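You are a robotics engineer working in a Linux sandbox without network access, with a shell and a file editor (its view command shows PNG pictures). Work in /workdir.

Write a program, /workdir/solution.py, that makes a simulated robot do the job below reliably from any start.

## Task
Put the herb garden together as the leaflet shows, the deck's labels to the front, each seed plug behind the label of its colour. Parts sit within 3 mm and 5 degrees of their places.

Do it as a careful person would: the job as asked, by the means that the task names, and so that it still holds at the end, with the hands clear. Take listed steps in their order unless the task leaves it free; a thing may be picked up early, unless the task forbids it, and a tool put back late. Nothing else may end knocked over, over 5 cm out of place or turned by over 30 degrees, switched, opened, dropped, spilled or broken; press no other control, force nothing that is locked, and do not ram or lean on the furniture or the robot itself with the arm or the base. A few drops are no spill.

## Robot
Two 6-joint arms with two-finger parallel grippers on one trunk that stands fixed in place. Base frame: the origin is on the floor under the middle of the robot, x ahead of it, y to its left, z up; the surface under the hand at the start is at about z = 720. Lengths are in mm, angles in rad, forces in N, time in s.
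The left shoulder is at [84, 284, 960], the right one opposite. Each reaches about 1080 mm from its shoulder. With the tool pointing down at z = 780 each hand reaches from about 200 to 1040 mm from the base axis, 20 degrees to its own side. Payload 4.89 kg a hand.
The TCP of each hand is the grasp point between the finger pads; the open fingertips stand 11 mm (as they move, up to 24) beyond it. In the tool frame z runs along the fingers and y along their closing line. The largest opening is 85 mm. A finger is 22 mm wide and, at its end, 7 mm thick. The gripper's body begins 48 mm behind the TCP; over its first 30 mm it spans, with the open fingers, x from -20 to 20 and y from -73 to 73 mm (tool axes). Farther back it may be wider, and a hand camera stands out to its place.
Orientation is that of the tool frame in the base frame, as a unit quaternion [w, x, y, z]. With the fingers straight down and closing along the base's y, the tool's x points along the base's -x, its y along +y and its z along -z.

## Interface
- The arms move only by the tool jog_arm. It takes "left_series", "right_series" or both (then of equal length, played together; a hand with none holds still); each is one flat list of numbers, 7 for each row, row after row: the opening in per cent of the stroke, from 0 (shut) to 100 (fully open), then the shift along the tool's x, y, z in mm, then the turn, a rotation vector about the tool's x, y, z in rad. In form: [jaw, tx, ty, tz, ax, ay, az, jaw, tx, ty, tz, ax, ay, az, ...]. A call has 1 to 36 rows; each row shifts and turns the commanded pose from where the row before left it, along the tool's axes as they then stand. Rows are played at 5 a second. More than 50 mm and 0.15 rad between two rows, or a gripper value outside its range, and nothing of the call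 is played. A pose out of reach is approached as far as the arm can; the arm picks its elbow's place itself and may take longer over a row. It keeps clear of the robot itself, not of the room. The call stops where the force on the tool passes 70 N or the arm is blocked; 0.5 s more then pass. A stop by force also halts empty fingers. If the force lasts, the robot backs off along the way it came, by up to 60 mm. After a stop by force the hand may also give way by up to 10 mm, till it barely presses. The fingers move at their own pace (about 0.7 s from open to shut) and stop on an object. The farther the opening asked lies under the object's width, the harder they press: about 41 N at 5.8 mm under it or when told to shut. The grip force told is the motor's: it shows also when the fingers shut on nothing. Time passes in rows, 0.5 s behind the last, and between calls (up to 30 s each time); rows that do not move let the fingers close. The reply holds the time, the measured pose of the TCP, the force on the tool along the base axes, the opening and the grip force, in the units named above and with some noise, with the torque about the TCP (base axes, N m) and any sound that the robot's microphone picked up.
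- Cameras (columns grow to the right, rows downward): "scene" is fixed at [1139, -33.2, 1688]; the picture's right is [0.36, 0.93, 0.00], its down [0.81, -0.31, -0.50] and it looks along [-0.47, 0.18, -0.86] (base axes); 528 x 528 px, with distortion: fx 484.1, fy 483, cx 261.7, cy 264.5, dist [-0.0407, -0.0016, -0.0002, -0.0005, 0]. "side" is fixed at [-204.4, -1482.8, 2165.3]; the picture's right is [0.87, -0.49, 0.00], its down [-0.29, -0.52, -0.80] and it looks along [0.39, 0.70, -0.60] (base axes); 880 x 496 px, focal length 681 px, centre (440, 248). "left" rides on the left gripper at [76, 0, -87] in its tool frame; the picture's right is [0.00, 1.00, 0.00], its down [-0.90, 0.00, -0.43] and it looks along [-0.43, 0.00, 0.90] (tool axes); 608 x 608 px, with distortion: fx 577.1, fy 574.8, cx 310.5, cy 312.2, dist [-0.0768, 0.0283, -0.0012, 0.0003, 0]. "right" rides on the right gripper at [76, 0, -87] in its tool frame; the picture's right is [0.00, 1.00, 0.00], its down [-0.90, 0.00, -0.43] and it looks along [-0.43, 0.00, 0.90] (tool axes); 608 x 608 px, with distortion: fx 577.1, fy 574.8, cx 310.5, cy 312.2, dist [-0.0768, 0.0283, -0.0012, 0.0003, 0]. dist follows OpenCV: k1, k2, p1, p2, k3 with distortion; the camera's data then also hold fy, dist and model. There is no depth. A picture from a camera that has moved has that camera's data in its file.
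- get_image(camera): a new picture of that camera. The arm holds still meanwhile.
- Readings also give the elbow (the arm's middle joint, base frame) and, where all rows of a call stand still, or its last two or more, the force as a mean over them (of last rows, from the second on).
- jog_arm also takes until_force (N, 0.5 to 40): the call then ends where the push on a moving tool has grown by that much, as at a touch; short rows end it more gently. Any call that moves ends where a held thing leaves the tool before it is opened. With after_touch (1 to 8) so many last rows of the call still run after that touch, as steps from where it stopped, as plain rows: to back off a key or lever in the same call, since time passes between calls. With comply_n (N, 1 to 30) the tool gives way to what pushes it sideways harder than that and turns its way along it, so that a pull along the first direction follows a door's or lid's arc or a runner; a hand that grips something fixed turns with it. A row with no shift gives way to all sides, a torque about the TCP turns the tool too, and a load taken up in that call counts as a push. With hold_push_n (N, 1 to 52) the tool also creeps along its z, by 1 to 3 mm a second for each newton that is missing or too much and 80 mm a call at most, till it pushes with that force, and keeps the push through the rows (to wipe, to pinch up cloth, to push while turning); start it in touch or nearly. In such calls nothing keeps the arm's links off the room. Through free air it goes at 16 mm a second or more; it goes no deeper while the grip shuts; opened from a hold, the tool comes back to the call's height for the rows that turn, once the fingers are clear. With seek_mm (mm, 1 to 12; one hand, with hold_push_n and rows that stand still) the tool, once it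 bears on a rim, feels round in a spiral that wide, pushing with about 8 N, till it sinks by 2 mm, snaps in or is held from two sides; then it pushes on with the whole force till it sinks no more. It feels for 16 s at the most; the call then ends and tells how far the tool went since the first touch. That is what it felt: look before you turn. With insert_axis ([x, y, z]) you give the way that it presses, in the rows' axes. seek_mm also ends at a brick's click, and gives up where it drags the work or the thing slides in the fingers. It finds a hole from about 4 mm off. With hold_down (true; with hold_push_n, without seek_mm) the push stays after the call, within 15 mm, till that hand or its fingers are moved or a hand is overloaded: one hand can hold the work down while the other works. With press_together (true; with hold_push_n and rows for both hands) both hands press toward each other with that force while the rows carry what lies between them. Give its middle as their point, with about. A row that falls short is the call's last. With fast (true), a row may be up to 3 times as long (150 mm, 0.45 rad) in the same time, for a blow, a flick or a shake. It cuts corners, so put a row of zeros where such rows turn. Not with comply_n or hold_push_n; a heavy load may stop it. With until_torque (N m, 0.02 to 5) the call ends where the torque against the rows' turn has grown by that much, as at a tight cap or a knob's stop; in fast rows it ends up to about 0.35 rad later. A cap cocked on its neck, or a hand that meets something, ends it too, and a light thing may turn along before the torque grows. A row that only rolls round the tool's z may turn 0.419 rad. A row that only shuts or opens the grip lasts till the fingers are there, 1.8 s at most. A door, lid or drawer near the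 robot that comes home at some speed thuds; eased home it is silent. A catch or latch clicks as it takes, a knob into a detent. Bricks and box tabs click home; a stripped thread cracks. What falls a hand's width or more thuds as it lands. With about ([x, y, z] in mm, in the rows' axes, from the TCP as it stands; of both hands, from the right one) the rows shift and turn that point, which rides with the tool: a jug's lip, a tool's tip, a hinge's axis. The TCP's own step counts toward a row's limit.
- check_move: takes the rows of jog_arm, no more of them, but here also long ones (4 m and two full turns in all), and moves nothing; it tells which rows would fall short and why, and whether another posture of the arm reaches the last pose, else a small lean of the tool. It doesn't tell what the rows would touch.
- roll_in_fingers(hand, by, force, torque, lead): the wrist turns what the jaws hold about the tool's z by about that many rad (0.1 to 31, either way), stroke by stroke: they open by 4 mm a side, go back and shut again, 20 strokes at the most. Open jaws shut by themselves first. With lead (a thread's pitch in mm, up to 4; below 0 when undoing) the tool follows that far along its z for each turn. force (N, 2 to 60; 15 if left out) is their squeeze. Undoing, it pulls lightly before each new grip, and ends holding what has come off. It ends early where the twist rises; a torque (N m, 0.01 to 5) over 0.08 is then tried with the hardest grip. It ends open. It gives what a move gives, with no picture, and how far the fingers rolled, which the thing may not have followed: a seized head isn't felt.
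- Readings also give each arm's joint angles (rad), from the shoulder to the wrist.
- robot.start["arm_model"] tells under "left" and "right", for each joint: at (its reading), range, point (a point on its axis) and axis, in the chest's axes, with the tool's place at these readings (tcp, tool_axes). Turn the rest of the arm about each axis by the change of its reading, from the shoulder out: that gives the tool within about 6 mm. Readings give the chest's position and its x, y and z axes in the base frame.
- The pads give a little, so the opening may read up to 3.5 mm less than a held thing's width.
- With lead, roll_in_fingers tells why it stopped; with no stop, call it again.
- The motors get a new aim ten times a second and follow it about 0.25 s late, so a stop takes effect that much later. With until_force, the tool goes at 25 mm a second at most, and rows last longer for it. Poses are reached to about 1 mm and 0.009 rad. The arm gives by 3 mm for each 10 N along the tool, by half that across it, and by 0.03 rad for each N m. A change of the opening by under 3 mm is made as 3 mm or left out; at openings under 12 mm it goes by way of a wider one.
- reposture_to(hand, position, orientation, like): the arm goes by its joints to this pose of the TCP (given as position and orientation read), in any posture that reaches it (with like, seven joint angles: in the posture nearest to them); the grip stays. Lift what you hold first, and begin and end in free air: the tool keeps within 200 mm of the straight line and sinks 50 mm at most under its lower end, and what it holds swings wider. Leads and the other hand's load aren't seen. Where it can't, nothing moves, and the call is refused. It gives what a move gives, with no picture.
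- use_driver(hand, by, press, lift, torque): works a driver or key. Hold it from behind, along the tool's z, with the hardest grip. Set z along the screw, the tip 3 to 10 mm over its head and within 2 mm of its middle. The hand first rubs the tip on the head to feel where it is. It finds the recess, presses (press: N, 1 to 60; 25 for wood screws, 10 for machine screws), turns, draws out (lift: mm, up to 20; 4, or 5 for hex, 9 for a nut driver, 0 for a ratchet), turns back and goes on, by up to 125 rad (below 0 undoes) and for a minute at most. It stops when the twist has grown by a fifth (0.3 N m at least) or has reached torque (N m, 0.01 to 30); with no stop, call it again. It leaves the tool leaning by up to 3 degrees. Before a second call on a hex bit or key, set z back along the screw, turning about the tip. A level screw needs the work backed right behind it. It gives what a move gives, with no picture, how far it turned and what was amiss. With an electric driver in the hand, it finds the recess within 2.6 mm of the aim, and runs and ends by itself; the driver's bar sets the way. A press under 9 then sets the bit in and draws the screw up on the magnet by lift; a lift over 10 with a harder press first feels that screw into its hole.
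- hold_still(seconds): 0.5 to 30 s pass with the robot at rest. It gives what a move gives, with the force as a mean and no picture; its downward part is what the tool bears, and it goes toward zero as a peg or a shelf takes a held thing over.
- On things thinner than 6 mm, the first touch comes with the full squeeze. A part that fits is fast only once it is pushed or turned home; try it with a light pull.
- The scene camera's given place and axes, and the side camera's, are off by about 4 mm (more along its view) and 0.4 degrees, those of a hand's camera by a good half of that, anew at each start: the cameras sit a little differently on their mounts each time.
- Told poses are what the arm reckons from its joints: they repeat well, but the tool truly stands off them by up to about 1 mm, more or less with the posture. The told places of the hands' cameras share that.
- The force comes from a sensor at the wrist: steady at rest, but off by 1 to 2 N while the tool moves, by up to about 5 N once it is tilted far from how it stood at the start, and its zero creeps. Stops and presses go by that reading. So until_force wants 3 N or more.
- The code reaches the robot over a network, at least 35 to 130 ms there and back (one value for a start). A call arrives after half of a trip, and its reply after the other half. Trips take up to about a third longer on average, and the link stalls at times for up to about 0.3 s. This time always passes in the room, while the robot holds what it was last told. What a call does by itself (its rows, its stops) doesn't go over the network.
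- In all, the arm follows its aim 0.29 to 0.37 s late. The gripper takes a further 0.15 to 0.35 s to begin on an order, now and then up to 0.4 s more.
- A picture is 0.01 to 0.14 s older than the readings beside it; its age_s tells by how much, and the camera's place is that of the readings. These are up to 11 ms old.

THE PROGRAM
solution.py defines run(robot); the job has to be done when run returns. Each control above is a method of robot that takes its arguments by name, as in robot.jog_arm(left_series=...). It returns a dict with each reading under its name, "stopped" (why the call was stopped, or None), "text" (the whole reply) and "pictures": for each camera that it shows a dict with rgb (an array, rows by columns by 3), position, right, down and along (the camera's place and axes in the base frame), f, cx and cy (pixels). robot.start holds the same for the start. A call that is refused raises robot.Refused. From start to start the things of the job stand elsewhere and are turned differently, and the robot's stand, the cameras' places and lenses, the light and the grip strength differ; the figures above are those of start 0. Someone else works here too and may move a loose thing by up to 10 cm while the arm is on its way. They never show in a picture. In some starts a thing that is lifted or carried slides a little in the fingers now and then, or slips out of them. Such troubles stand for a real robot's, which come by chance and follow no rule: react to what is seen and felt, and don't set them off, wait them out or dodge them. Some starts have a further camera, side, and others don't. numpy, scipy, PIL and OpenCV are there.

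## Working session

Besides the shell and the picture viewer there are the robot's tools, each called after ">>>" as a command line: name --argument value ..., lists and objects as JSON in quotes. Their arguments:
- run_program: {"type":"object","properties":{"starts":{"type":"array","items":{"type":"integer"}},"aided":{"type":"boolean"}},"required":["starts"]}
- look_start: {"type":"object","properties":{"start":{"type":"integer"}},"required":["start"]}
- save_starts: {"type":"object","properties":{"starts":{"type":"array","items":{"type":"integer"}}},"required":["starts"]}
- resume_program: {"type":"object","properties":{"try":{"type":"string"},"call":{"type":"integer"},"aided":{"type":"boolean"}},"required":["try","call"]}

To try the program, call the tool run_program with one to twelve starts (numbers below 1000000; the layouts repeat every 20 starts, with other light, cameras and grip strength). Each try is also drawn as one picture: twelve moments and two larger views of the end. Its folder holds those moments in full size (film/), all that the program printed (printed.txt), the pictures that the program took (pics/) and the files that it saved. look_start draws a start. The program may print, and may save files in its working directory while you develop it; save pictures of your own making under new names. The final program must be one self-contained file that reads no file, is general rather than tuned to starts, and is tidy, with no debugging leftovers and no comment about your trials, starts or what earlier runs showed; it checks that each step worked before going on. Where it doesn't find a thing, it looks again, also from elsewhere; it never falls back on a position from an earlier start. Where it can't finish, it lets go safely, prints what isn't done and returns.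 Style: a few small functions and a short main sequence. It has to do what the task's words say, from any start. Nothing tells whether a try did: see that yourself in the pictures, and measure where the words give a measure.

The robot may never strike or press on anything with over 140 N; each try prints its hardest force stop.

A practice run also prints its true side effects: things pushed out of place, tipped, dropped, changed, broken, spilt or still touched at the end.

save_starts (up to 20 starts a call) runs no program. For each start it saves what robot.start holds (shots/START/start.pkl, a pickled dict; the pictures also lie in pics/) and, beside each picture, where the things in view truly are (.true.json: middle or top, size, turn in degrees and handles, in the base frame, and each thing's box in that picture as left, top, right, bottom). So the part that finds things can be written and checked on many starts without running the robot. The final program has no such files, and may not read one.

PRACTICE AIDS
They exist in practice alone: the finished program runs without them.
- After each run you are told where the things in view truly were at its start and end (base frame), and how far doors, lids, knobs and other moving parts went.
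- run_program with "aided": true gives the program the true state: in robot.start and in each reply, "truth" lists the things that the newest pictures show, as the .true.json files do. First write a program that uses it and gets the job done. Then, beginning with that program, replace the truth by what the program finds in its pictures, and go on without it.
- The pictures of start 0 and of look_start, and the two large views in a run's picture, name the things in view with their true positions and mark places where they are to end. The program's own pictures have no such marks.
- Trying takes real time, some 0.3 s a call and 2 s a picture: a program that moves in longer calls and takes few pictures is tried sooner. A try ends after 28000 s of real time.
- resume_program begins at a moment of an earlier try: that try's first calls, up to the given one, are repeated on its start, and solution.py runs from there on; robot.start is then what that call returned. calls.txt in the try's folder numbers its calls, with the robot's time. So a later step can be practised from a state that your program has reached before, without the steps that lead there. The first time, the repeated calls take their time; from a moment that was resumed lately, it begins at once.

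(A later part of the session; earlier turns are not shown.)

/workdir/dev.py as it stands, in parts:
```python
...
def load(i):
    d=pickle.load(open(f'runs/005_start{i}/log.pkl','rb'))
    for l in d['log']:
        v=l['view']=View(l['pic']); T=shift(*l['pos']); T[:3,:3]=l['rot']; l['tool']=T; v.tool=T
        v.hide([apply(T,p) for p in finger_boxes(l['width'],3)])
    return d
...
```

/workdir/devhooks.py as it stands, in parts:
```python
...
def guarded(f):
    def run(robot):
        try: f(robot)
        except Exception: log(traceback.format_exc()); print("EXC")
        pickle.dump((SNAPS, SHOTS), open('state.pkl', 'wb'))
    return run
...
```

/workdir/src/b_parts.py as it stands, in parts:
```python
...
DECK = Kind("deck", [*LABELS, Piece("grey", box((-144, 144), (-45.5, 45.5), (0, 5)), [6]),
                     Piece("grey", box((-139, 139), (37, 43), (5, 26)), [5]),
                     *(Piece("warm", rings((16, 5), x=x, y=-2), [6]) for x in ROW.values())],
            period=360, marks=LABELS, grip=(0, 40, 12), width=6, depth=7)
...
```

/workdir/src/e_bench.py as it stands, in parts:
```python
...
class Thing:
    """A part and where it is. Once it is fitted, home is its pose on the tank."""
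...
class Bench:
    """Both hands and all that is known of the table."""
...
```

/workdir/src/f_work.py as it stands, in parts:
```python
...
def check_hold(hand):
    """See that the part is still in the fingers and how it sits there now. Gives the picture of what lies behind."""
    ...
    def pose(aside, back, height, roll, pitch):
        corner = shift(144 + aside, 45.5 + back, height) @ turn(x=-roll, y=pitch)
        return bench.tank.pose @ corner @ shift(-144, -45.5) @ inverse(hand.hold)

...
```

```bash
cd /workdir && cat build.py devhooks.py lg.py sm.py show.py x3.py
```

```text
"""build.py [tail.py]  -> solution.py ; 'final' strips log lines"""
import sys,glob,re
s=''.join(open(f).read() for f in sorted(glob.glob('src/*.py')))
if sys.argv[1:]==['final']:
    s=re.sub(r'(?m)^ *log\(.*\n','',s)
else:
    s+='\n'+open('devhooks.py').read()+''.join('\n'+open(f).read() for f in sys.argv[1:])
open('solution.py','w').write(s); compile(s,'solution.py','exec'); print(len(s.splitlines()),'lines')
import pickle, traceback
np.set_printoptions(precision=2, suppress=True, linewidth=250)
STATE = {'n': 0, 't': 0}
def p6(T): return np.r_[place_of(T), np.degrees(cv2.Rodrigues(T[:3, :3])[0].ravel())]
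def log(*a):
    a = [p6(x) if getattr(x, 'shape', 0) == (4, 4) else round(float(x), 2) if isinstance(x, (float, np.floating)) else x for x in a]
    with open('log.txt', 'a') as f: print(f"[{STATE['n']} {STATE['t']:.0f}s]", *(' '.join(str(x).split()) for x in a), file=f)
class Spy:
    def __init__(s, robot): s.r = robot; s.start = robot.start; s.Refused = robot.Refused
    def __getattr__(s, name):
        def call(**kw):
            r = getattr(s.r, name)(**kw); STATE['n'] += 1; STATE['t'] = r.get('clock', STATE['t']); STATE['last'] = r; STATE['truth'] = r.get('truth') if name == 'get_image' else STATE.get('truth')
            with open('calls_full.txt', 'a') as f:
                print(STATE['n'], name, {k: (len(v) // 7 if 'series' in k else v) for k, v in kw.items()}, r.get('stopped'), '|', ' ; '.join(l.replace('left_', '').replace('right_', '') for l in r['text'].splitlines() if not l.startswith(('chest', 'right' if 'left_series' in kw else 'left')) and 'elbow' not in l and 'orientation' not in l and 'stops so' not in l and 'joint' not in l and name != 'get_image'), file=f)
            return r
        return call
_look = Hand.look
SHOTS = {}
def _spy_look(self):
    v = _look(self)
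    SHOTS[STATE['n']] = dict(side=self.side, tool=self.pose, width=self.width, mount=self.mount, hold=self.hold, load=self.load and self.load.kind.name,
                             things=[(t.kind.name, t.pose, t.home) for t in STATE['bench'].things], truth=STATE.get('truth'))
    return v
Hand.look = _spy_look
_init = Bench.__init__
def _spy_init(self, robot):
    _init(self, Spy(robot)); STATE['bench'] = self
Bench.__init__ = _spy_init
KINDS = {k.name: k for k in (TANK, DECK, LAMP, STAND, POT, DOME, POST, *PLUGS.values())}
SNAPS = {}
def snap(tag=''):
    b = STATE['bench']
    SNAPS[STATE['n']] = dict(things=[(t.kind.name, t.pose, t.home) for t in b.things], back=b.back, wall=b.wall,
        hands=[(h.mount, h.jaw, h.hold, b.things.index(h.load) if h.load else None) for h in b.hands])
    return 'SNAP ' + tag
def off_truth(kind, pose):
    c = apply(pose, (0, 0, kind.height / 2)); ts = [t for t in STATE.get('truth') or [] if all(w in t['name'] for w in kind.name.split())]
    if not ts: return ''
    t = min(ts, key=lambda t: norm(t['centre'] - c)); return f"truth-me {(t['centre'] - c).round(1)} tilt {t.get('tilt')}" + (f" yaw {wrap(t['yaw'] - yaw_of(pose)):.1f}" if kind.period else '')
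def restore(b, run, n):
    d = pickle.load(open(f'/workdir/runs/{run}/state.pkl', 'rb'))[0][n]; STATE['n'] = n
    b.things = []
    for name, pose, home in d['things']:
        t = Thing(KINDS[name], pose); t.home = home; b.things.append(t)
    b.tank = b.things[0]; b.ready = True; b.back, b.wall = d['back'], d['wall']
    for h, (m, j, hold, load) in zip(b.hands, d['hands']):
        h.mount, h.jaw, h.hold, h.load = m, j, hold, None if load is None else b.things[load]
RESUME = None
def resume(b, todo):
    if RESUME:
        restore(b, *RESUME); del todo[:sum(t.home is not None for t in b.things) - 1]
    return 'begin'
def guarded(f):
    def run(robot):
        try: f(robot)
        except Exception: log(traceback.format_exc()); print("EXC")
        pickle.dump((SNAPS, SHOTS), open('state.pkl', 'wb'))
    return run
if 'run' in globals(): run = guarded(run)
"""lg.py run from to [regex]"""
import sys,re
r,a,b=sys.argv[1],int(sys.argv[2]),int(sys.argv[3]); pat=sys.argv[4] if len(sys.argv)>4 else ''
for l in open(f'runs/{r}/log.txt'):
    m=re.match(r'\[(\d+) (\d+)s\] +(.*)',l)
    if not m: print(l[:200].rstrip()); continue
    if a<=int(m[1])<=b and re.search(pat,m[3]):
        s=re.sub(r'\[[^\]]*\]',lambda q:re.sub(r'-?\d+\.\d*(e[-+]\d+)?',lambda x:('%g'%(round(float(x[0]),1)+0)),q[0]).replace('[ ','[').replace(' ]',']'),m[3])
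        print(m[1],s.replace('truth-me','T').replace(' tilt 0','').replace('; the commanded pose is now the measured one','')[:400])
"""sm.py prefix : one-glance summary of runs"""
import sys,glob,re,subprocess
for d in sorted(glob.glob(f'runs/{sys.argv[1]}*'),key=lambda d:int(d.split('start')[1])):
    L=open(d+'/log.txt').read(); print('==',d[5:],'fitted',len(re.findall(r'SNAP (?!survey)',L)),'borders',re.findall(r'borders (\d+)\S* (\d+)',L)[:1],flush=True)
    subprocess.run(f"python3 lg.py {d[5:]} 0 9999 '{sys.argv[2] if len(sys.argv)>2 else 'TROUBLE|SEEK|AFTERBAD'}' | cut -c1-130",shell=True)
"""show.py run cols scale n1 n2 ... : pictures by my call number, with the load drawn"""
from dev import *
r=sys.argv[1]; S=shots(r); ims=[]
for a in sys.argv[4:]:
    n=int(a.rstrip('d')); v=shot(r,n,S); im=v.raw
    if a.endswith('d'):
        for name,P,home in v.info['things']: im=draw(v,KINDS[name].shape,P,im)
    im=im[::-1,::-1].copy(); cv2.putText(im,str(n),(280,600),0,0.8,(0,255,255),2); ims.append(im)
mont('v/a.png',ims,int(sys.argv[2]),float(sys.argv[3]),False)
DROPS={0,1,7,2}
def layout(robot):
    d=[norm(np.array(pickle.load(open(f'/workdir/shots/{i}/start.pkl','rb'))['left_position'])-robot.start['left_position']) for i in range(20)]
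    return int(np.argmin(d)) if min(d)<5 else -1
_aim=aim; DONE=set()
def aim(b,h,seat):
    i=layout(b.left.robot); n=sum(t.home is not None for t in b.things)-1; k=h.load.kind
    if i not in DROPS or n in DONE or n not in (4,8,10,14,16,17): return _aim(b,h,seat)
    DONE.add(n); rng=np.random.default_rng(i*100+n); pts=b.obstacles(h.load); x0,y0,_=place_of(h.pose)
    spots=[(x,y) for x in np.arange(max(b.back-400,400),b.back-80,20) for y in np.arange(max(b.edge+200,-450),450,20) if y*h.sign>-100]
    s=max(spots,key=lambda s:min(norm(pts[:,:2]-s,axis=1).min(),120 if k is POST else 70)-np.hypot(s[0]-x0,s[1]-y0)/20)
    pitch={POST:8,POT:25,DOME:-30}.get(k,-55); yaw=rng.uniform(-40,40)
    b.travel(h,grasp_at((*s,TABLE+k.grip[2]+rng.uniform(15,50)),k.width,yaw,pitch),exact=False)
    h.set_jaw(85); log('DROPPED',k.name,np.array(s)); raise Trouble('test drop '+k.name)
```

```bash
cd /workdir && ls runs | tail -30 && cat runs/020_start17/log.txt | cut -c1-260 | head -70
```

```text
016_start6
017_start1
017_start12
017_start2
017_start4
017_start5
017_start7
017_start8
017_start9
018_start0
018_start2
019_start0
019_start1
019_start10
019_start11
019_start4
019_start7
019_start8
019_start9
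020_start0
020_start1
020_start13
020_start14
020_start15
020_start16
020_start17
020_start18
020_start19
020_start2
020_start7
[0 0s] begin
[18 28s] detect tank [0.99] [1.]
[18 28s] detect deck [0.96] [1.]
[18 28s] detect lamp [1. 0.66 0.64] [1. 1. 1.]
[18 28s] detect stand [0.95 0.6 0.56] [1. 1. 1.]
[18 28s] posts [ 0.91 104. 0.98 102. ]
[18 28s] borders 883.47 558.72 -750.0
[28 47s] calibrate left [ 1.15 -1.21 -0.86 -0.19 0.07 -0.21 -0.66 0.44 0. 0. 0. -0.28] 1.0 9
[39 66s] calibrate right [-0.01 1.64 2.25 0.04 0.21 -0.01 -1.93 -0.42 0. 0. 0. 0.54] 1.0 9
[43 72s] front 0.97
[43 72s] detect tank [0.99] [1.]
[43 72s] detect deck [0.96] [1.]
[43 72s] detect lamp [0.99 0.64 0.63] [1. 1. 1.]
[43 72s] detect stand [0.94] [1.]
[43 72s] posts [ 0.86 106. 0.96 100. ]
[43 72s] detect pot [1. 1. 0.99 0.98 0.98] [1. 1. 1. 1. 1.]
[43 72s] detect green plug [1.] [1.]
[43 72s] detect purple plug [1.] [1.]
[43 72s] detect yellow plug [1.] [1.]
[43 72s] detect orange plug [1.] [1.]
[43 72s] detect blue plug [1.] [1.]
[43 72s] detect dome [1. 1. 1. 1. 0.98] [1. 1. 1. 1. 1.]
[43 72s] borders 885.17 561.74 -750.0
[43 72s] SNAP survey
[46 87s] see deck [0.71 0.13 0. ] 0.95 truth-me [-0.4 -0.1 0. ] tilt 0 yaw 0.2
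[46 87s] PICK deck left [599.44 436.09 720. ] [0. 0. 1.] -0.03 [-3.24 0. 0. ]
[50 94s] see deck [-0.11 -0.54 0. ] 1.0 truth-me [-0.3 0.5 0. ] tilt 0 yaw 0.3
[53 98s] hold [-0.03 -0.84 0.98 0. -0.27 0.01] 0.89 5.9 truth-me [-0.2 0.9 0.6] tilt 0 yaw -0.4
[55 102s] hold [ 0.16 0.3 -0.06 -0.02 0. -0.05] 0.97 5.9 truth-me [-0. -0.7 0.3] tilt 0 yaw 0.0
[57 105s] hold [ 0.12 0.5 -0.08 -0.02 0.2 -0.04] 0.93 5.9 truth-me [ 0.7 -0.4 0.4] tilt 0 yaw -0.5
[57 105s] aim [ 0.88 0.33 0. -0. 0. 0.14] 1.0 84 truth-me [0.2 0.6 0. ] tilt 0 yaw -0.3
[61 113s] lead (-3, -3, 66, 7, 2) [-0.13 0.28 -0.54 -0.12 -0.17 0.32] [ 0.3 0.8 -0.5] [-0.13 -0.02 0.03]
[62 115s] lead (0.3, 1, 66, 7, 2) [-0.59 1.47 0.53 -0.61 -0.18 0.25] [-5. 1.9 0.4] [-0.16 0.17 -0.24]
[63 117s] lead (0.3, 1, 65.5, 7, 0) [ 0.54 -0.19 -0.9 0.4 0.05 -0.07] [-4.3 3. 0.9] [-0.01 0.17 -0.1 ]
[64 119s] lead (0.3, 1.5, 64.5, 0, 0) [ 0.54 0.57 -1.36 -0.77 0.33 -0.23] [-6.4 0.7 4.1] [-0.08 0.4 -0.02]
[65 120s] insert True [ 3.06 -0. -5.74] 7.3
[69 128s] aim [ 0.78 2.28 0. -0. 0. 0.02] 1.0 46 truth-me [0.9 0.3 0. ] tilt 0 yaw -0.3
[69 128s] after [ 0.35 4.4 -1.66 0.15 0.22 0.04] 0.46 truth-me [ 1.2 -0.4 -30. ] tilt 41 yaw -0.3
[69 128s] AFTERBAD
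[73 138s] TROUBLE the fingers have missed the deck
[93 172s] detect tank [0.99] [1.]
[93 172s] detect deck [] []
[93 172s] detect lamp [1.] [1.]
[93 172s] detect stand [0.9 0.59] [1. 1.]
[93 172s] posts [ 0.8 109. 0.82 138. ]
[93 172s] detect pot [1. 0.99 0.98 0.98 0.96] [1. 1. 1. 1. 1.]
[93 172s] detect green plug [1.] [1.]
[93 172s] detect purple plug [1.] [1.]
[93 172s] detect yellow plug [1.] [1.]
[93 172s] detect orange plug [1.] [1.]
[93 172s] detect blue plug [1.] [1.]
[93 172s] detect dome [1. 1. 1. 1. 1.] [1. 1. 1. 1. 1.]
[93 172s] borders 883.84 558.72 -641.28
[93 172s] SNAP survey
[93 172s] TROUBLE no deck is to be seen
[111 207s] detect tank [0.98] [1.]
[111 207s] detect deck [] []
[111 207s] detect lamp [1.] [1.]
[111 207s] detect stand [0.92] [1.]
[111 207s] posts [ 0.87 107. 0.88 156. ]
[111 207s] detect pot [1. 1. 1. 1. 0.99] [1. 1. 1. 1. 1.]
[111 207s] detect green plug [1.] [1.]
[111 207s] detect purple plug [1.] [1.]
[111 207s] detect yellow plug [1.] [1.]
[111 207s] detect orange plug [1.] [1.]
[111 207s] detect blue plug [1.] [1.]
[111 207s] detect dome [1. 1. 1. 1. 1. 0.61] [1. 1. 1. 1. 1. 1.]
[111 207s] borders 883.85 558.72 -750.0
[111 207s] SNAP survey
[111 207s] TROUBLE no deck is to be seen
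```

```bash
cd /workdir && sed -n 57,73p runs/020_start17/calls_full.txt | cut -c1-330; python3 show.py 020_start17 3 0.8 55d 57d 69d; for d in runs/01[679]_start* runs/020_start*; do echo "== $d"; python3 lg.py ${d#runs/} 0 100 'lead \(0.3, 1.5|^insert|^after' | head -3; done
```

```text
57 get_image {'camera': 'left'} None | 
58 jog_arm {'left_series': 6} None | clock: 107.4 ; position: [739.6, 11.5, 862.3] ; wrist_force: [-0.5, 0.3, -1.5] ; mean force: [-0.28, 0.71, -1.45] ; torque: [-0.05, -0.15, -0.01] ; width: 5.9 ; grasp_force: 38.4
59 jog_arm {'left_series': 3, 'until_force': 8} None | clock: 109.2 ; position: [739.1, 10.1, 846.1] ; wrist_force: [0.0, 0.0, -0.9] ; mean force: [0.14, -0.01, -1.15] ; torque: [0.02, -0.06, 0.0] ; width: 5.9 ; grasp_force: 37.9
60 jog_arm {'left_series': 3, 'until_force': 8} None | clock: 110.6 ; position: [739.8, 11.3, 836.9] ; wrist_force: [0.5, 0.2, -0.9] ; mean force: [0.48, 0.31, -0.83] ; torque: [-0.03, 0.01, 0.02] ; width: 5.9 ; grasp_force: 38.2
61 jog_arm {'left_series': 8, 'until_force': 15} None | clock: 113.0 ; position: [739.4, 11.2, 828.8] ; wrist_force: [0.3, 0.8, -0.5] ; mean force: [0.26, 0.7, -0.5] ; torque: [-0.13, -0.02, 0.03] ; width: 5.9 ; grasp_force: 37.9
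62 jog_arm {'left_series': 6, 'until_force': 15} None | clock: 114.9 ; position: [742.2, 8.5, 827.9] ; wrist_force: [-5.0, 1.9, 0.4] ; mean force: [-5.06, 1.98, 0.55] ; torque: [-0.16, 0.17, -0.24] ; width: 5.9 ; grasp_force: 37.9
63 jog_arm {'left_series': 6, 'until_force': 15} None | clock: 116.8 ; position: [743.7, 8.8, 823.6] ; wrist_force: [-4.3, 3.0, 0.9] ; mean force: [-4.35, 2.95, 1.11] ; torque: [-0.01, 0.17, -0.1] ; width: 5.9 ; grasp_force: 38.7
64 jog_arm {'left_series': 6, 'until_force': 15} None | clock: 118.7 ; position: [738.8, 8.6, 822.7] ; wrist_force: [-6.4, 0.7, 4.1] ; mean force: [-6.48, 0.78, 4.0] ; torque: [-0.08, 0.4, -0.02] ; width: 6.3 ; grasp_force: 38.4
65 jog_arm {'left_series': 6, 'until_force': 5} stopped in row 6 (left hand): the force on the tool changed by as much as was asked; the commanded pose now lies on the row's line, as far along as the tool got | clock: 120.5 ; position: [740.9, 9.4, 814.1] ; wrist_force: [0.1, 0.1, 0.9] ; mean force: [-0.15, -0.63, 3.82] ; torque
66 jog_arm {'left_series': 3} None | clock: 122.2 ; position: [740.9, 9.4, 813.9] ; wrist_force: [-0.4, 0.5, 0.2] ; mean force: [-0.29, 0.45, 0.27] ; torque: [-0.06, -0.07, 0.0] ; width: 16.1 ; grasp_force: 0.1
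67 jog_arm {'left_series': 5} None | clock: 123.9 ; position: [740.6, 9.7, 893.6] ; wrist_force: [0.2, -0.2, 0.2] ; mean force: [-0.21, -0.2, 0.4] ; torque: [0.03, 0.02, -0.02] ; width: 16.1 ; grasp_force: 0.1
68 jog_arm {'left_series': 16} None | clock: 127.9 ; position: [600.9, 7.9, 1055.9] ; wrist_force: [0.1, -0.2, -0.3] ; mean force: [-0.37, -0.09, 0.17] ; torque: [0.03, 0.01, -0.02] ; width: 16.1 ; grasp_force: 0.1
69 get_image {'camera': 'left'} None | 
70 jog_arm {'left_series': 16} None | clock: 132.0 ; position: [744.4, 6.9, 858.0] ; wrist_force: [-0.3, -0.2, 0.1] ; mean force: [-0.17, -0.35, -0.02] ; torque: [0.05, -0.04, 0.0] ; width: 16.1 ; grasp_force: 0.2
71 jog_arm {'left_series': 3, 'until_force': 8} None | clock: 134.1 ; position: [744.7, 8.2, 832.5] ; wrist_force: [0.2, -0.6, -0.1] ; mean force: [0.08, -0.51, 0.04] ; torque: [0.09, 0.01, 0.01] ; width: 16.1 ; grasp_force: 0.1
72 jog_arm {'left_series': 3, 'until_force': 8} None | clock: 135.8 ; position: [744.6, 8.0, 817.9] ; wrist_force: [-0.3, -0.2, 0.3] ; mean force: [-0.28, -0.12, 0.29] ; torque: [0.04, -0.04, 0.01] ; width: 16.1 ; grasp_force: 0.0
73 jog_arm {'left_series': 3} None | clock: 137.7 ; position: [744.5, 8.1, 818.0] ; wrist_force: [-0.1, -0.4, 0.7] ; mean force: [-0.15, -0.38, 0.71] ; torque: [0.06, -0.05, 0.01] ; width: 0.0 ; grasp_force: 30.2
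== runs/016_start0
66 insert [2.1 -2.5 0] [1.6 0.2 0.9] [0 0.2 -0.1] 6.0
70 after [2.4 1 0 -5.1 -0.6 0] 0.9 T [2.1 -2.3 0] yaw 0.3
85 insert [0.2 0.3 0.1] [0.4 0.6 0.3] [-0.1 0.1 0] 34.4
== runs/016_start12
66 insert [-2.8 1.7 -0.1] [1.2 0.2 0.7] [0.1 0.2 0] 6.0
70 after [1.2 0.2 -0.6 2.4 -0.1 0] 0.99 T [-2.7 1.7 0] yaw 0.2
85 insert [0.2 -0.3 0.2] [-0.5 0 1.5] [0 -0.1 0] 34.8
== runs/016_start3
74 insert [2 -1.4 3.9] [-1.6 1.8 1.6] [0.4 0.1 0.1] 6.1
== runs/016_start6
66 insert [2.5 -2.3 -0.2] [-0.4 0.7 0.2] [-0.2 0 -0.1] 6.0
70 after [1.7 1.1 0 -5.8 -0.2 0] 0.89 T [3.6 -2.4 0] yaw 0.5
85 insert [-0.1 -0.1 0.1] [-0.3 0.5 1] [0 0 0] 34.0
== runs/017_start1
64 lead (0.3, 1.5, 64.5, 0, 0) [-0.3 0.4 0 0.1 -0.4 -0.1] [-4.1 -1.1 -0.4] [0 0.1 -0.1]
65 insert True [0.8 -0.7 -1.3] 6.0
69 after [0.6 0.2 0] 0.99 T [-0.1 0.3 0] yaw 0.1
== runs/017_start12
64 lead (0.3, 1.5, 64.5, 0, 0) [-0.3 -0.4 -0.7 -0.2 0.1 -0.1] [-1.8 -0.1 1] [-0.5 -0.1 0.1]
65 insert True [-1.4 -0.5 1.4] 6.0
69 after [1.6 0 0] 1.0 T [0.7 0 0] yaw 0.1
== runs/017_start2
64 lead (0.3, 1.5, 64.5, 0, 0) [0.5 0.2 0.3 -0.2 0.2 0] [-3.3 0.6 -0.1] [0.3 0.1 0]
65 insert True [1.2 -0.7 -1.4] 6.0
69 after [0.6 -0.6 0] 1.0 T [0 -0.5 0] yaw 0.1
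== runs/017_start4
64 lead (0.3, 1.5, 64.5, 0, 0) [-0.1 0 -0.1 0 -0.2 -0.1] [-2.1 0.2 -0.8] [-0.1 0.2 0]
65 insert True [1.5 -0.4 1.6] 6.1
69 after [0.6 0 0] 1.0 T [0.9 0.4 0] yaw -0.3
== runs/017_start5
64 lead (0.3, 1.5, 64.5, 0, 0) [-0.2 -0.7 0.2 0.1 -0.2 0] [-4.3 0.5 -0.8] [-0.1 0.2 0]
65 insert True [0.5 -0.2 0.5] 6.1
69 after [0.6 0.2 0] 1.0 T [0.1 -1.4 0] yaw -0.6
== runs/017_start7
64 lead (0.3, 1.5, 64.5, 0, 0) [0.4 0.2 0.6 -0.2 0.1 0] [-3 0.6 -1] [-0.1 0.1 0]
65 insert True [1.1 -0.1 0.2] 6.0
69 after [0.6 -0.1 0] 1.0 T [-0.4 0 0] yaw -0.5
== runs/017_start8
== runs/017_start9
== runs/019_start0
== runs/019_start1
== runs/019_start10
64 lead (0.3, 1.5, 64.5, 0, 0) [-0.5 -0.1 0.1 0 0.1 0] [-4.1 0.9 -0.6] [0 0.1 0]
65 insert True [1 -0.7 0.2] 5.9
69 after [0.5 0.6 -0.7 -0.7 -0.3 -0.1] 1.0 T [1.7 -0.4 0] yaw -0.1
== runs/019_start11
92 lead (0.3, 1.5, 64.5, 0, 0) [-0.7 0.8 -2.1 0.6 0.1 -0.4] [2.2 5.3 5] [0.2 0.3 0.1]
93 insert True [2.1 -0.4 3.4] 6.5
== runs/019_start4
== runs/019_start7
== runs/019_start8
73 lead (0.3, 1.5, 64.5, 0, 0) [0.2 0 0.2 0.1 0.1 0] [-3.8 0.7 -0.8] [0 0.1 -0.1]
74 insert True [1.3 -0.2 0.8] 6.1
78 after [0 0.6 -0.4 -0.5 -0.1 -0.1] 1.0 T [0.3 -0.4 0] yaw -0.1
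== runs/019_start9
64 lead (0.3, 1.5, 64.5, 0, 0) [-0.4 0 0 -0.1 0 0.2] [-1.7 -0.4 -1.7] [0.1 -0.1 0.2]
65 insert True [1.6 0 0.3] 5.9
69 after [0.1 0.4 -0.9 -0.2 0 -0.1] 1.0 T [1 -0.8 0] yaw -0.6
== runs/020_start0
64 lead (0.3, 1.5, 64.5, 0, 0) [-0.5 0.2 -0.8 -0.2 0.2 0] [2.9 0.5 -1.4] [-0.1 0.2 0]
65 insert True [1.5 -0.6 0.4] 6.0
69 after [0.4 -0.2 -0.8 -0.3 -0.1 -0.1] 1.0 T [2.1 -0.3 0] yaw 0.3
== runs/020_start1
64 lead (0.3, 1.5, 64.5, 0, 0) [-0.6 -0.4 -0.3 0.4 -0.1 0] [-3.9 -1.7 -0.5] [0 0.1 0]
65 insert True [1.1 -0.6 -0.2] 6.0
69 after [-0.4 0.5 -0.3 -0.6 0 0] 1.0 T [1.1 0.1 0] yaw 0.3
== runs/020_start13
64 lead (0.3, 1.5, 64.5, 0, 0) [0.1 0.3 0 0.2 0 -0.1] [-3.5 -0.9 -0.8] [-0.1 0.2 0]
65 insert True [0.8 -0.6 -1.1] 6.1
69 after [-0.3 0.6 -0.6 -0.7 -0.2 -0.1] 1.0 T [0.1 0.3 0] yaw 0.1
== runs/020_start14
64 lead (0.3, 1.5, 64.5, 0, 0) [0.4 -0.2 0.2 -0.3 0.1 0.2] [-3.4 -0.2 -0.2] [0.1 0.1 0]
65 insert True [1.6 -1 0.5] 6.1
69 after [0.5 0.4 -0.6 -1.1 -0.3 -0.1] 0.99 T [2 -0.8 0] yaw 0.1
== runs/020_start15
64 lead (0.3, 1.5, 64.5, 0, 0) [0.1 -0.5 -0.2 0.2 0 -0.1] [-4.2 -0.6 -1.4] [0 0 0]
65 insert True [0.8 0.1 0.2] 6.1
69 after [0 0.8 -0.4 -0.1 -0.1 0] 1.0 T [1.3 0.2 0] yaw 0.1
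== runs/020_start16
64 lead (0.3, 1.5, 64.5, 0, 0) [-0.1 -0.4 0.8 -0.1 -0.2 0] [-3.9 -0.8 -1.9] [0.1 0.1 0]
65 insert True [0.8 -0.3 -0.8] 6.1
69 after [-0.4 0.9 -1 -0.4 -0.1 -0.1] 1.0 T [0.8 -0.1 0] yaw -0.0
== runs/020_start17
64 lead (0.3, 1.5, 64.5, 0, 0) [0.5 0.6 -1.4 -0.8 0.3 -0.2] [-6.4 0.7 4.1] [-0.1 0.4 0]
65 insert True [3.1 0 -5.7] 7.3
69 after [0.3 4.4 -1.7 0.1 0.2 0] 0.46 T [1.2 -0.4 -30] tilt 41 yaw -0.3
== runs/020_start18
64 lead (0.3, 1.5, 64.5, 0, 0) [0 -0.3 -0.3 0.2 0.1 0] [-3.5 -1.1 -0.6] [0 0.2 0]
65 insert True [1.3 -0.5 0.9] 6.1
69 after [-0.3 0.4 -0.1 -0.8 -0.2 -0.1] 1.0 T [0 -0.2 0] yaw 0.1
== runs/020_start19
64 lead (0.3, 1.5, 64.5, 0, 0) [0 0.1 -0.1 0.3 0.1 -0.1] [-4.8 1.9 0.8] [0.1 0.1 0]
65 insert True [1.5 -0.3 1.6] 5.9
69 after [0.6 0.4 -0.1 -0.6 -0.1 0] 1.0 T [1.4 -0.8 0] yaw 0.1
== runs/020_start2
92 lead (0.3, 1.5, 64.5, 0, 0) [0.5 -0.2 0 -0.1 0.1 -0.1] [-3.7 2.1 -0.3] [0.1 0 0]
93 insert True [1.8 -1.1 -2] 6.0
97 after [0.6 0.9 -1.1 -0.5 -0.1 -0.1] 1.0 T [1.5 -2.2 0] yaw 0.0
== runs/020_start7
64 lead (0.3, 1.5, 64.5, 0, 0) [0.3 0.6 0.4 -0.2 0.3 -0.2] [-2.8 0.5 -1.1] [0 0.1 0]
65 insert True [0.8 -0.6 -0.1] 6.0
69 after [0.6 0.7 -0.8 -0.7 -0.1 -0.1] 0.99 T [-0.2 -1.4 0] yaw -0.5
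```

View /workdir/v/a.png

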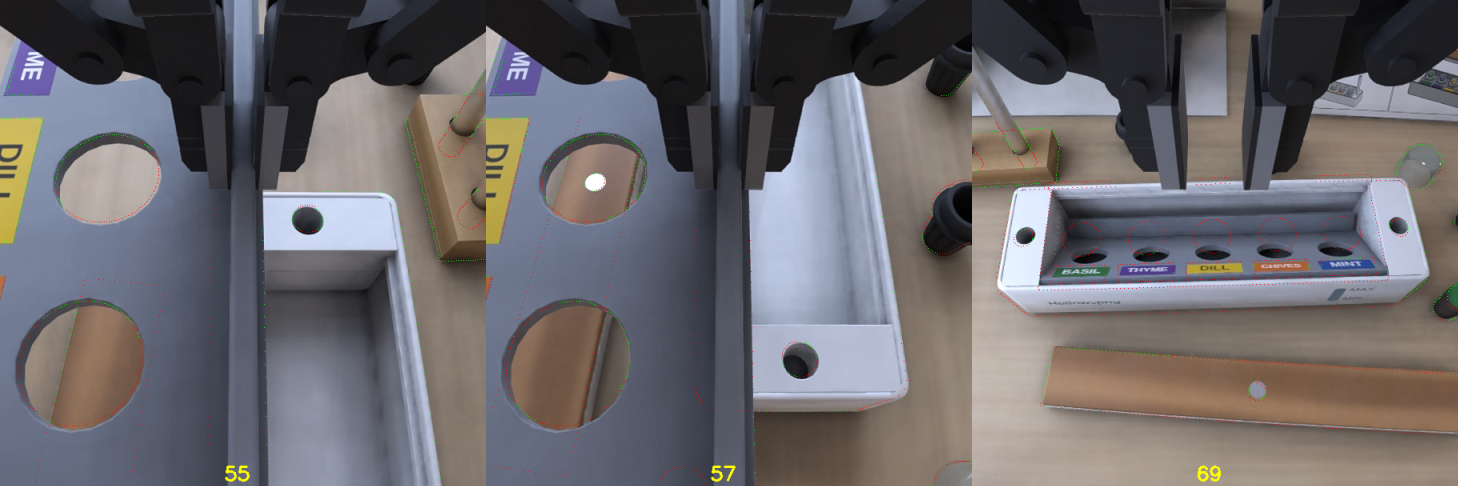

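```bash
cd /workdir && for d in runs/019_start{8,9,10} runs/020_start*; do echo "== $d"; python3 lg.py ${d#runs/} 50 100 'lead|^aim|^hold' | awk '/lead \(-3/{f=1} f{print; n++} n==5{exit}' | cut -c1-120| tail -4; done | head -80; python3 lg.py 019_start11 45 150 | cut -c1-150
```

```text
== runs/019_start8
71 lead (0.3, 1, 66, 7, 2) [-0.2 -0.8 0 0 -0.4 0.1] [-1 0.6 -1.4] [-0.1 0 -0.1]
72 lead (0.3, 1, 65.5, 7, 0) [0.4 -0.1 -0.6 0.1 0.3 0] [-3.6 0.8 0.4] [-0.1 0.1 -0.2]
73 lead (0.3, 1.5, 64.5, 0, 0) [0.2 0 0.2 0.1 0.1 0] [-3.8 0.7 -0.8] [0 0.1 -0.1]
78 aim [0 0.3 0 0 0 0.1] 1.0 46 T [-1.1 -0.3 0] yaw -0.2
== runs/019_start9
62 lead (0.3, 1, 66, 7, 2) [-0.4 0.2 0.8 0.2 -0.1 0.2] [-2.5 -2.2 -0.6] [0.2 -0.1 0]
63 lead (0.3, 1, 65.5, 7, 0) [0.3 0.2 -0.3 -0.1 -0.1 -0.1] [-2.6 -1.2 0.1] [0.2 -0.1 0.1]
64 lead (0.3, 1.5, 64.5, 0, 0) [-0.4 0 0 -0.1 0 0.2] [-1.7 -0.4 -1.7] [0.1 -0.1 0.2]
69 aim [0.2 0.9 0 0 0 -0.1] 1.0 46 T [0.1 -0.6 0] yaw 0.6
== runs/019_start10
62 lead (0.3, 1, 66, 7, 2) [-0.2 -0.6 0.2 0.1 0.2 0] [-2.3 -0.4 -0.4] [0 -0.1 -0.2]
63 lead (0.3, 1, 65.5, 7, 0) [0.3 -0.3 -0.1 -0.2 -0.2 -0.2] [-3.5 0.3 0.1] [0 0.1 0]
64 lead (0.3, 1.5, 64.5, 0, 0) [-0.5 -0.1 0.1 0 0.1 0] [-4.1 0.9 -0.6] [0 0.1 0]
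69 aim [0.5 0.5 0 0 0 0.1] 1.0 46 T [0.1 0.1 0] yaw -0.2
== runs/020_start0
62 lead (0.3, 1, 66, 7, 2) [-0.1 -0.4 -0.5 0.1 -0.2 0.1] [-2.1 1.8 -1.6] [0 0.1 0]
63 lead (0.3, 1, 65.5, 7, 0) [0.1 1.1 0.6 0.3 0.1 0.1] [-1.2 0.6 -2.4] [-0.3 0 0]
64 lead (0.3, 1.5, 64.5, 0, 0) [-0.5 0.2 -0.8 -0.2 0.2 0] [2.9 0.5 -1.4] [-0.1 0.2 0]
69 aim [0 1.7 0 0 0 -0.1] 1.0 46 T [0.4 0.8 0] yaw 0.4
== runs/020_start1
62 lead (0.3, 1, 66, 7, 2) [-0.8 -1 0.4 0.3 -0.1 0.2] [-2.2 0.6 -0.6] [0 0.1 -0.1]
63 lead (0.3, 1, 65.5, 7, 0) [-0.6 -0.4 -0.2 -0.3 0.1 -0.2] [-3.7 -1.3 0.7] [0.1 0 -0.2]
64 lead (0.3, 1.5, 64.5, 0, 0) [-0.6 -0.4 -0.3 0.4 -0.1 0] [-3.9 -1.7 -0.5] [0 0.1 0]
69 aim [0.5 0.3 0 0 0 0.2] 1.0 46 T [-0.2 -0.4 0] yaw 0.1
== runs/020_start13
62 lead (0.3, 1, 66, 7, 2) [-0.1 -0.9 0.6 0.3 -0.2 0.2] [-2.8 0.7 -1.2] [0 0 -0.1]
63 lead (0.3, 1, 65.5, 7, 0) [-0.5 0 -0.7 0.1 -0.1 -0.1] [-3.9 -1 -1.3] [0 0.1 0]
64 lead (0.3, 1.5, 64.5, 0, 0) [0.1 0.3 0 0.2 0 -0.1] [-3.5 -0.9 -0.8] [-0.1 0.2 0]
69 aim [0.1 0.3 0 0 0 0.1] 1.0 46 T [-1.2 0.4 0] yaw 0.0
== runs/020_start14
62 lead (0.3, 1, 66, 7, 2) [-0.6 1.5 0.8 0 -0.1 0.1] [-2.2 2.3 -2.4] [0.1 0.1 0]
63 lead (0.3, 1, 65.5, 7, 0) [0.4 0.1 -0.4 0 0.1 0.1] [-3 2.6 -0.2] [0.1 0.1 0]
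64 lead (0.3, 1.5, 64.5, 0, 0) [0.4 -0.2 0.2 -0.3 0.1 0.2] [-3.4 -0.2 -0.2] [0.1 0.1 0]
69 aim [1.1 1.2 0 0 0 -0.1] 1.0 46 T [-0.2 1.3 0] yaw 0.2
== runs/020_start15
62 lead (0.3, 1, 66, 7, 2) [0 -1.1 -0.3 0.1 0.1 0.2] [-3.7 1.7 -2] [-0.2 -0.2 -0.1]
63 lead (0.3, 1, 65.5, 7, 0) [0.1 0.1 0.1 0 -0.1 0.1] [-4.2 0.9 -0.7] [-0.1 0 0.1]
64 lead (0.3, 1.5, 64.5, 0, 0) [0.1 -0.5 -0.2 0.2 0 -0.1] [-4.2 -0.6 -1.4] [0 0 0]
69 aim [0 0.8 0 0 0 0.1] 1.0 46 T [0.5 0.2 0] yaw -0.0
== runs/020_start16
62 lead (0.3, 1, 66, 7, 2) [0.1 -0.5 0 0.2 0.2 0.2] [-1.2 0.2 -2.4] [0 0 -0.1]
63 lead (0.3, 1, 65.5, 7, 0) [-0.5 -0.8 -0.7 0.2 0.4 0.1] [-2.6 -1.1 -0.1] [0.1 0.2 0]
64 lead (0.3, 1.5, 64.5, 0, 0) [-0.1 -0.4 0.8 -0.1 -0.2 0] [-3.9 -0.8 -1.9] [0.1 0.1 0]
69 aim [-0.4 1.1 0 0 0 0.2] 1.0 46 T [-1.2 -0.5 0] yaw -0.2
== runs/020_start17
62 lead (0.3, 1, 66, 7, 2) [-0.6 1.5 0.5 -0.6 -0.2 0.2] [-5 1.9 0.4] [-0.2 0.2 -0.2]
63 lead (0.3, 1, 65.5, 7, 0) [0.5 -0.2 -0.9 0.4 0.1 -0.1] [-4.3 3 0.9] [0 0.2 -0.1]
64 lead (0.3, 1.5, 64.5, 0, 0) [0.5 0.6 -1.4 -0.8 0.3 -0.2] [-6.4 0.7 4.1] [-0.1 0.4 0]
69 aim [0.8 2.3 0 0 0 0] 1.0 46 T [0.9 0.3 0] yaw -0.3
== runs/020_start18
62 lead (0.3, 1, 66, 7, 2) [-0.1 -0.8 0.6 -0.3 -0.2 -0.3] [-2.8 0.2 -1.7] [-0.1 0.1 -0.1]
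63 lead (0.3, 1, 65.5, 7, 0) [0.1 -0.4 -0.5 0.3 0.1 0.1] [-3.7 -0.4 -0.6] [0.1 0.1 0]
64 lead (0.3, 1.5, 64.5, 0, 0) [0 -0.3 -0.3 0.2 0.1 0] [-3.5 -1.1 -0.6] [0 0.2 0]
69 aim [0.2 -0.1 0 0 0 0.1] 1.0 46 T [0.1 -1 0] yaw 0.0
== runs/020_start19
62 lead (0.3, 1, 66, 7, 2) [0.2 -0.5 0.1 0.3 0.2 0] [-3.3 1.1 0.6] [0 0 -0.1]
63 lead (0.3, 1, 65.5, 7, 0) [0.3 -0.9 0.1 -0.2 0 -0.1] [-4 0.3 0.8] [0 0 0]
64 lead (0.3, 1.5, 64.5, 0, 0) [0 0.1 -0.1 0.3 0.1 -0.1] [-4.8 1.9 0.8] [0.1 0.1 0]
69 aim [0.1 0 0 0 0 0] 1.0 46 T [1.4 0.3 0] yaw 0.1
== runs/020_start2
90 lead (0.3, 1, 66, 7, 2) [-1.2 1 0.3 -0.1 -0.1 0.3] [-3.7 3.6 1] [0.1 -0.1 -0.2]
91 lead (0.3, 1, 65.5, 7, 0) [0.1 0.7 0.2 -0.3 -0.2 -0.2] [-3.5 3.1 1.1] [0.2 0 0]
92 lead (0.3, 1.5, 64.5, 0, 0) [0.5 -0.2 0 -0.1 0.1 -0.1] [-3.7 2.1 -0.3] [0.1 0 0]
97 aim [2.2 2 0 0 0 -0.1] 1.0 46 T [-0.4 0.1 0] yaw 0.2
== runs/020_start7
62 lead (0.3, 1, 66, 7, 2) [-0.5 0.4 0.3 0.1 -0.5 0.3] [-2.6 1.6 -1.8] [-0.1 0 0]
63 lead (0.3, 1, 65.5, 7, 0) [0.5 0.2 -0.7 -0.1 -0.1 -0.1] [-4 1.1 0.3] [0 0 0.1]
64 lead (0.3, 1.5, 64.5, 0, 0) [0.3 0.6 0.4 -0.2 0.3 -0.2] [-2.8 0.5 -1.1] [0 0.1 0]
69 aim [-0.1 0.2 0 0 0 -0.1] 1.0 46 T [-1.5 -0.5 0] yaw -0.4
46 see deck [0.1 -0.7 0] 1.0 T [1.6 0.6 0] yaw -0.1
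46 PICK deck left [567.4 486.4 720] [0 0 1] -1.19 [6.1 0 0]
50 see deck [0.7 1 0] 0.99 T [0.9 -0.4 0] yaw 0.0
52 TROUBLE the left hand did not get to its goal (stopped in row 5 (left hand): the held thing left the tool)
72 detect tank [1] [1]
72 detect deck [1] [1]
72 detect lamp [1] [1]
72 detect stand [0.9] [1]
72 posts [0.9 164 0.9 233]
72 detect pot [1 1 1 1 0.9] [1 1 1 1 1]
72 detect green plug [1] [1]
72 detect purple plug [1] [1]
72 detect yellow plug [1] [1]
72 detect orange plug [1] [1]
72 detect blue plug [1] [1]
72 detect dome [1 1 1 1 1] [1 1 1 1 1]
72 borders 732.62 604.03 -592.95
72 SNAP survey
74 see deck [0.2 -1.2 0] 1.0 T [0.7 0.9 0] yaw -0.5
74 PICK deck left [568.3 487.1 720] [0 0 1] -3.94 [6.5 15 0]
78 see deck [0.7 1.2 0] 0.99 T [0 -0.3 0] yaw -0.3
81 hold [-0.2 0.6 -0.9 0 0.2 0] 1.0 6.0 T [1.2 -0.9 -1.6] yaw 0.4
83 hold [-0.2 0.4 -1.5 -0.1 0.3 -0.1] 1.0 6.0 T [-0.7 -2.3 -2.5] tilt 1 yaw 0.3
85 hold [-0.1 -0.1 0.8 0 -0.1 0.1] 0.99 6.0 T [-0.7 -2.2 -1.5] tilt 1 yaw 0.2
85 aim [0.6 -1.1 0 0 0 0.1] 0.96 90 T [0.8 -0.4 0] yaw 0.3
89 lead (-3, -3, 66, 7, 2) [-0.6 0.3 0.1 -0.2 0.3 0.5] [-0.4 -0.5 -1.2] [0.1 -0.1 0]
90 lead (0.3, 1, 66, 7, 2) [1.4 0.5 0 0 0 0.1] [-0.2 2.8 -1.4] [0.1 -0.1 -0.1]
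91 lead (0.3, 1, 65.5, 7, 0) [0.8 0.4 -0.7 0.1 0 -0.2] [-0.2 4 -1] [0.1 -0.1 -0.1]
92 lead (0.3, 1.5, 64.5, 0, 0) [-0.7 0.8 -2.1 0.6 0.1 -0.4] [2.2 5.3 5] [0.2 0.3 0.1]
93 insert True [2.1 -0.4 3.4] 6.5
93 TROUBLE the deck has not found its seat
114 detect tank [1] [1]
114 detect deck [1] [1]
114 detect lamp [1] [1]
114 detect stand [0.9] [1]
114 posts [0.9 139 0.9 190]
114 detect pot [1 1 0.9 0.9 0.9] [1 1 1 1 1]
114 detect green plug [1] [1]
114 detect purple plug [1] [1]
114 detect yellow plug [1] [1]
114 detect orange plug [1] [1]
114 detect blue plug [1] [1]
114 detect dome [1 1 1 1 1] [1 1 1 1 1]
114 borders 735.45 604.03 -589.93
114 SNAP survey
116 see deck [-0.1 -1.1 0] 0.99 T [0.9 1 0] yaw -0.1
116 PICK deck left [573.1 481 720] [0 0 1] -1.38 [5.1 0 0]
120 see deck [0.8 1.1 0] 0.99 T [0.1 -0.1 0] yaw 0.1
123 hold [-0.3 0.9 -0.5 0 0.2 -0.1] 0.94 6.0 T [1.4 -0.8 -0.9] yaw -0.2
125 hold [-2.5 0.2 9.3 -0.2 7.9 -0.1] 0.92 6.0 T [0.1 -1 -1.2] tilt 8 yaw 0.4
127 hold [-0.2 -0.6 0.4 -0.1 -0.4 0] 0.92 6.0 T [0.5 -0.8 -0.9] tilt 1 yaw 0.0
127 aim [0.6 -0.8 0 0 0 -0.1] 0.94 85 T [0.8 -0.1 0] yaw 0.4
131 lead (-3, -3, 66, 7, 2) [0.2 0.2 0.4 0.2 -0.3 0.5] [0.6 -0.5 -1.3] [0.1 0 0]
132 lead (0.3, 1, 66, 7, 2) [-0.3 -0.8 -0.1 -0.2 0.2 0] [-0.2 0.9 -2.1] [0 0 -0.1]
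133 lead (0.3, 1, 65.5, 7, 0) [0.3 -0.3 0.1 0.2 -0.3 -0.2] [-2.3 -0.3 -0.6] [-0.1 0.1 -0.1]
134 lead (0.3, 1.5, 64.5, 0, 0) [0 -0.3 -0.1 0.2 0.1 0] [-1.7 -0.2 -0.6] [-0.1 0.1 0]
135 insert True [1.4 -0.1 0.1] 6.0
139 aim [-0.3 0.8 0 0 0 0.1] 0.93 46 T [0 -0.4 0] yaw 0.3
139 after [0 0.7 -1 -0.7 -0.2 -0.1] 1.0 T [1.8 -0.1 0] yaw 0.4
139 SNAP deck
141 see pot [0.4 -0.2 0] 1.0 T [0.4 -0.2 0.4]
141 PICK pot left [346.6 68.2 720] [0 0 1] -0.08 [0 0 0]
145 see pot [0.1 0 0] 1.0 T [0.2 -0.2 0.4]
148 hold [0.1 -1.1 0.5 0 0 0] 1.0 34.8 T [-0.5 -0.3 0.2]
150 hold [0 0.1 -0.5 0 0 0] 0.84 34.0 T [0.2 -0.3 0.6]
150 aim [0.2 0.7 0 0 0 0] 1.0 284 T [-0.7 -0.2 0] yaw 0.3
```

```bash
cd /workdir && cat > x5.py <<'EOF'
def run(robot):
    b=Bench(robot); h=b.left
    S=pickle.load(open('/workdir/runs/020_start17/state.pkl','rb'))[1][57]
    h.mount,h.hold,h.jaw=S['mount'],S['hold'],0
    h.load=Thing(DECK,h.pose@h.hold); h.source=np.eye(4); b.things.append(h.load)
    check_hold(h); check_hold(h)
run=guarded(run)
EOF
python3 build.py x5.py
```

```text
1144 lines
```

>>> resume_program --try "020_start17" --call 61 --aided true

```text
start 17: the program ran to its end; ended at 113 s after 2 calls; force stops 0; side effects: hg deck is still touched; picture: runs/021_start17/film.png
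truly, at the start (base frame, mm): herb garden tank middle [698.0, 8.0, 755.0], turned -88.0 degrees; planting deck middle [599.0, 436.0, 733.0], turned 177.0 degrees; net pot middle [461.0, 212.0, 745.0], turned -118.0 degrees; green seed plug middle [653.0, -216.0, 742.0], turned -159.0 degrees; grow dome middle [809.0, -216.0, 736.0], turned -161.0 degrees; net pot middle [840.0, 91.0, 745.0], turned -73.0 degrees; purple seed plug middle [748.0, -259.0, 742.0], turned -59.0 degrees; grow dome middle [769.0, -336.0, 736.0], turned -106.0 degrees; net pot middle [795.0, 351.0, 745.0], turned 69.0 degrees; yellow seed plug middle [461.0, -201.0, 742.0], turned -125.0 degrees; grow dome middle [779.0, -518.0, 736.0], turned -94.0 degrees; net pot middle [680.0, 299.0, 745.0], turned -16.0 degrees; orange seed plug middle [587.0, -290.0, 742.0], turned -108.0 degrees; grow dome middle [471.0, -343.0, 736.0], turned 77.0 degrees; net pot middle [816.0, -53.0, 745.0], turned 39.0 degrees; blue seed plug middle [676.0, -353.0, 742.0], turned -94.0 degrees
truly, at the end (base frame, mm): herb garden tank middle [698.0, 8.0, 755.0], turned -88.0 degrees; planting deck middle [697.0, 10.0, 804.0], turned -88.0 degrees; net pot middle [461.0, 212.0, 745.0], turned -118.0 degrees; green seed plug middle [653.0, -216.0, 742.0], turned -159.0 degrees; grow dome middle [809.0, -216.0, 736.0], turned -161.0 degrees; net pot middle [840.0, 91.0, 745.0], turned -73.0 degrees; purple seed plug middle [748.0, -259.0, 742.0], turned -59.0 degrees; grow dome middle [769.0, -336.0, 736.0], turned -106.0 degrees; net pot middle [795.0, 351.0, 745.0], turned 69.0 degrees; yellow seed plug middle [461.0, -201.0, 742.0], turned -125.0 degrees; grow dome middle [779.0, -518.0, 736.0], turned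 -94.0 degrees; net pot middle [680.0, 299.0, 745.0], turned -16.0 degrees; orange seed plug middle [587.0, -290.0, 742.0], turned -108.0 degrees; grow dome middle [471.0, -343.0, 736.0], turned 77.0 degrees; net pot middle [816.0, -53.0, 745.0], turned 39.0 degrees; blue seed plug middle [676.0, -353.0, 742.0], turned -94.0 degrees
```

```bash
cd /workdir && cat runs/021_start17/log.txt; python3 show.py 021_start17 2 1.2 1 1d
```

```text
[1 0s] hold [ 0.26 0.07 6.56 0.04 0.22 -0.07] 1.0 5.9 truth-me [ 0.6 -0.3 0.6] tilt 7 yaw 0.2
[2 0s] hold [ 0.17 -0.04 -0.09 0.02 -0.02 0.02] 1.0 5.9 truth-me [ 0.6 -0.2 0.5] tilt 7 yaw 0.2
```

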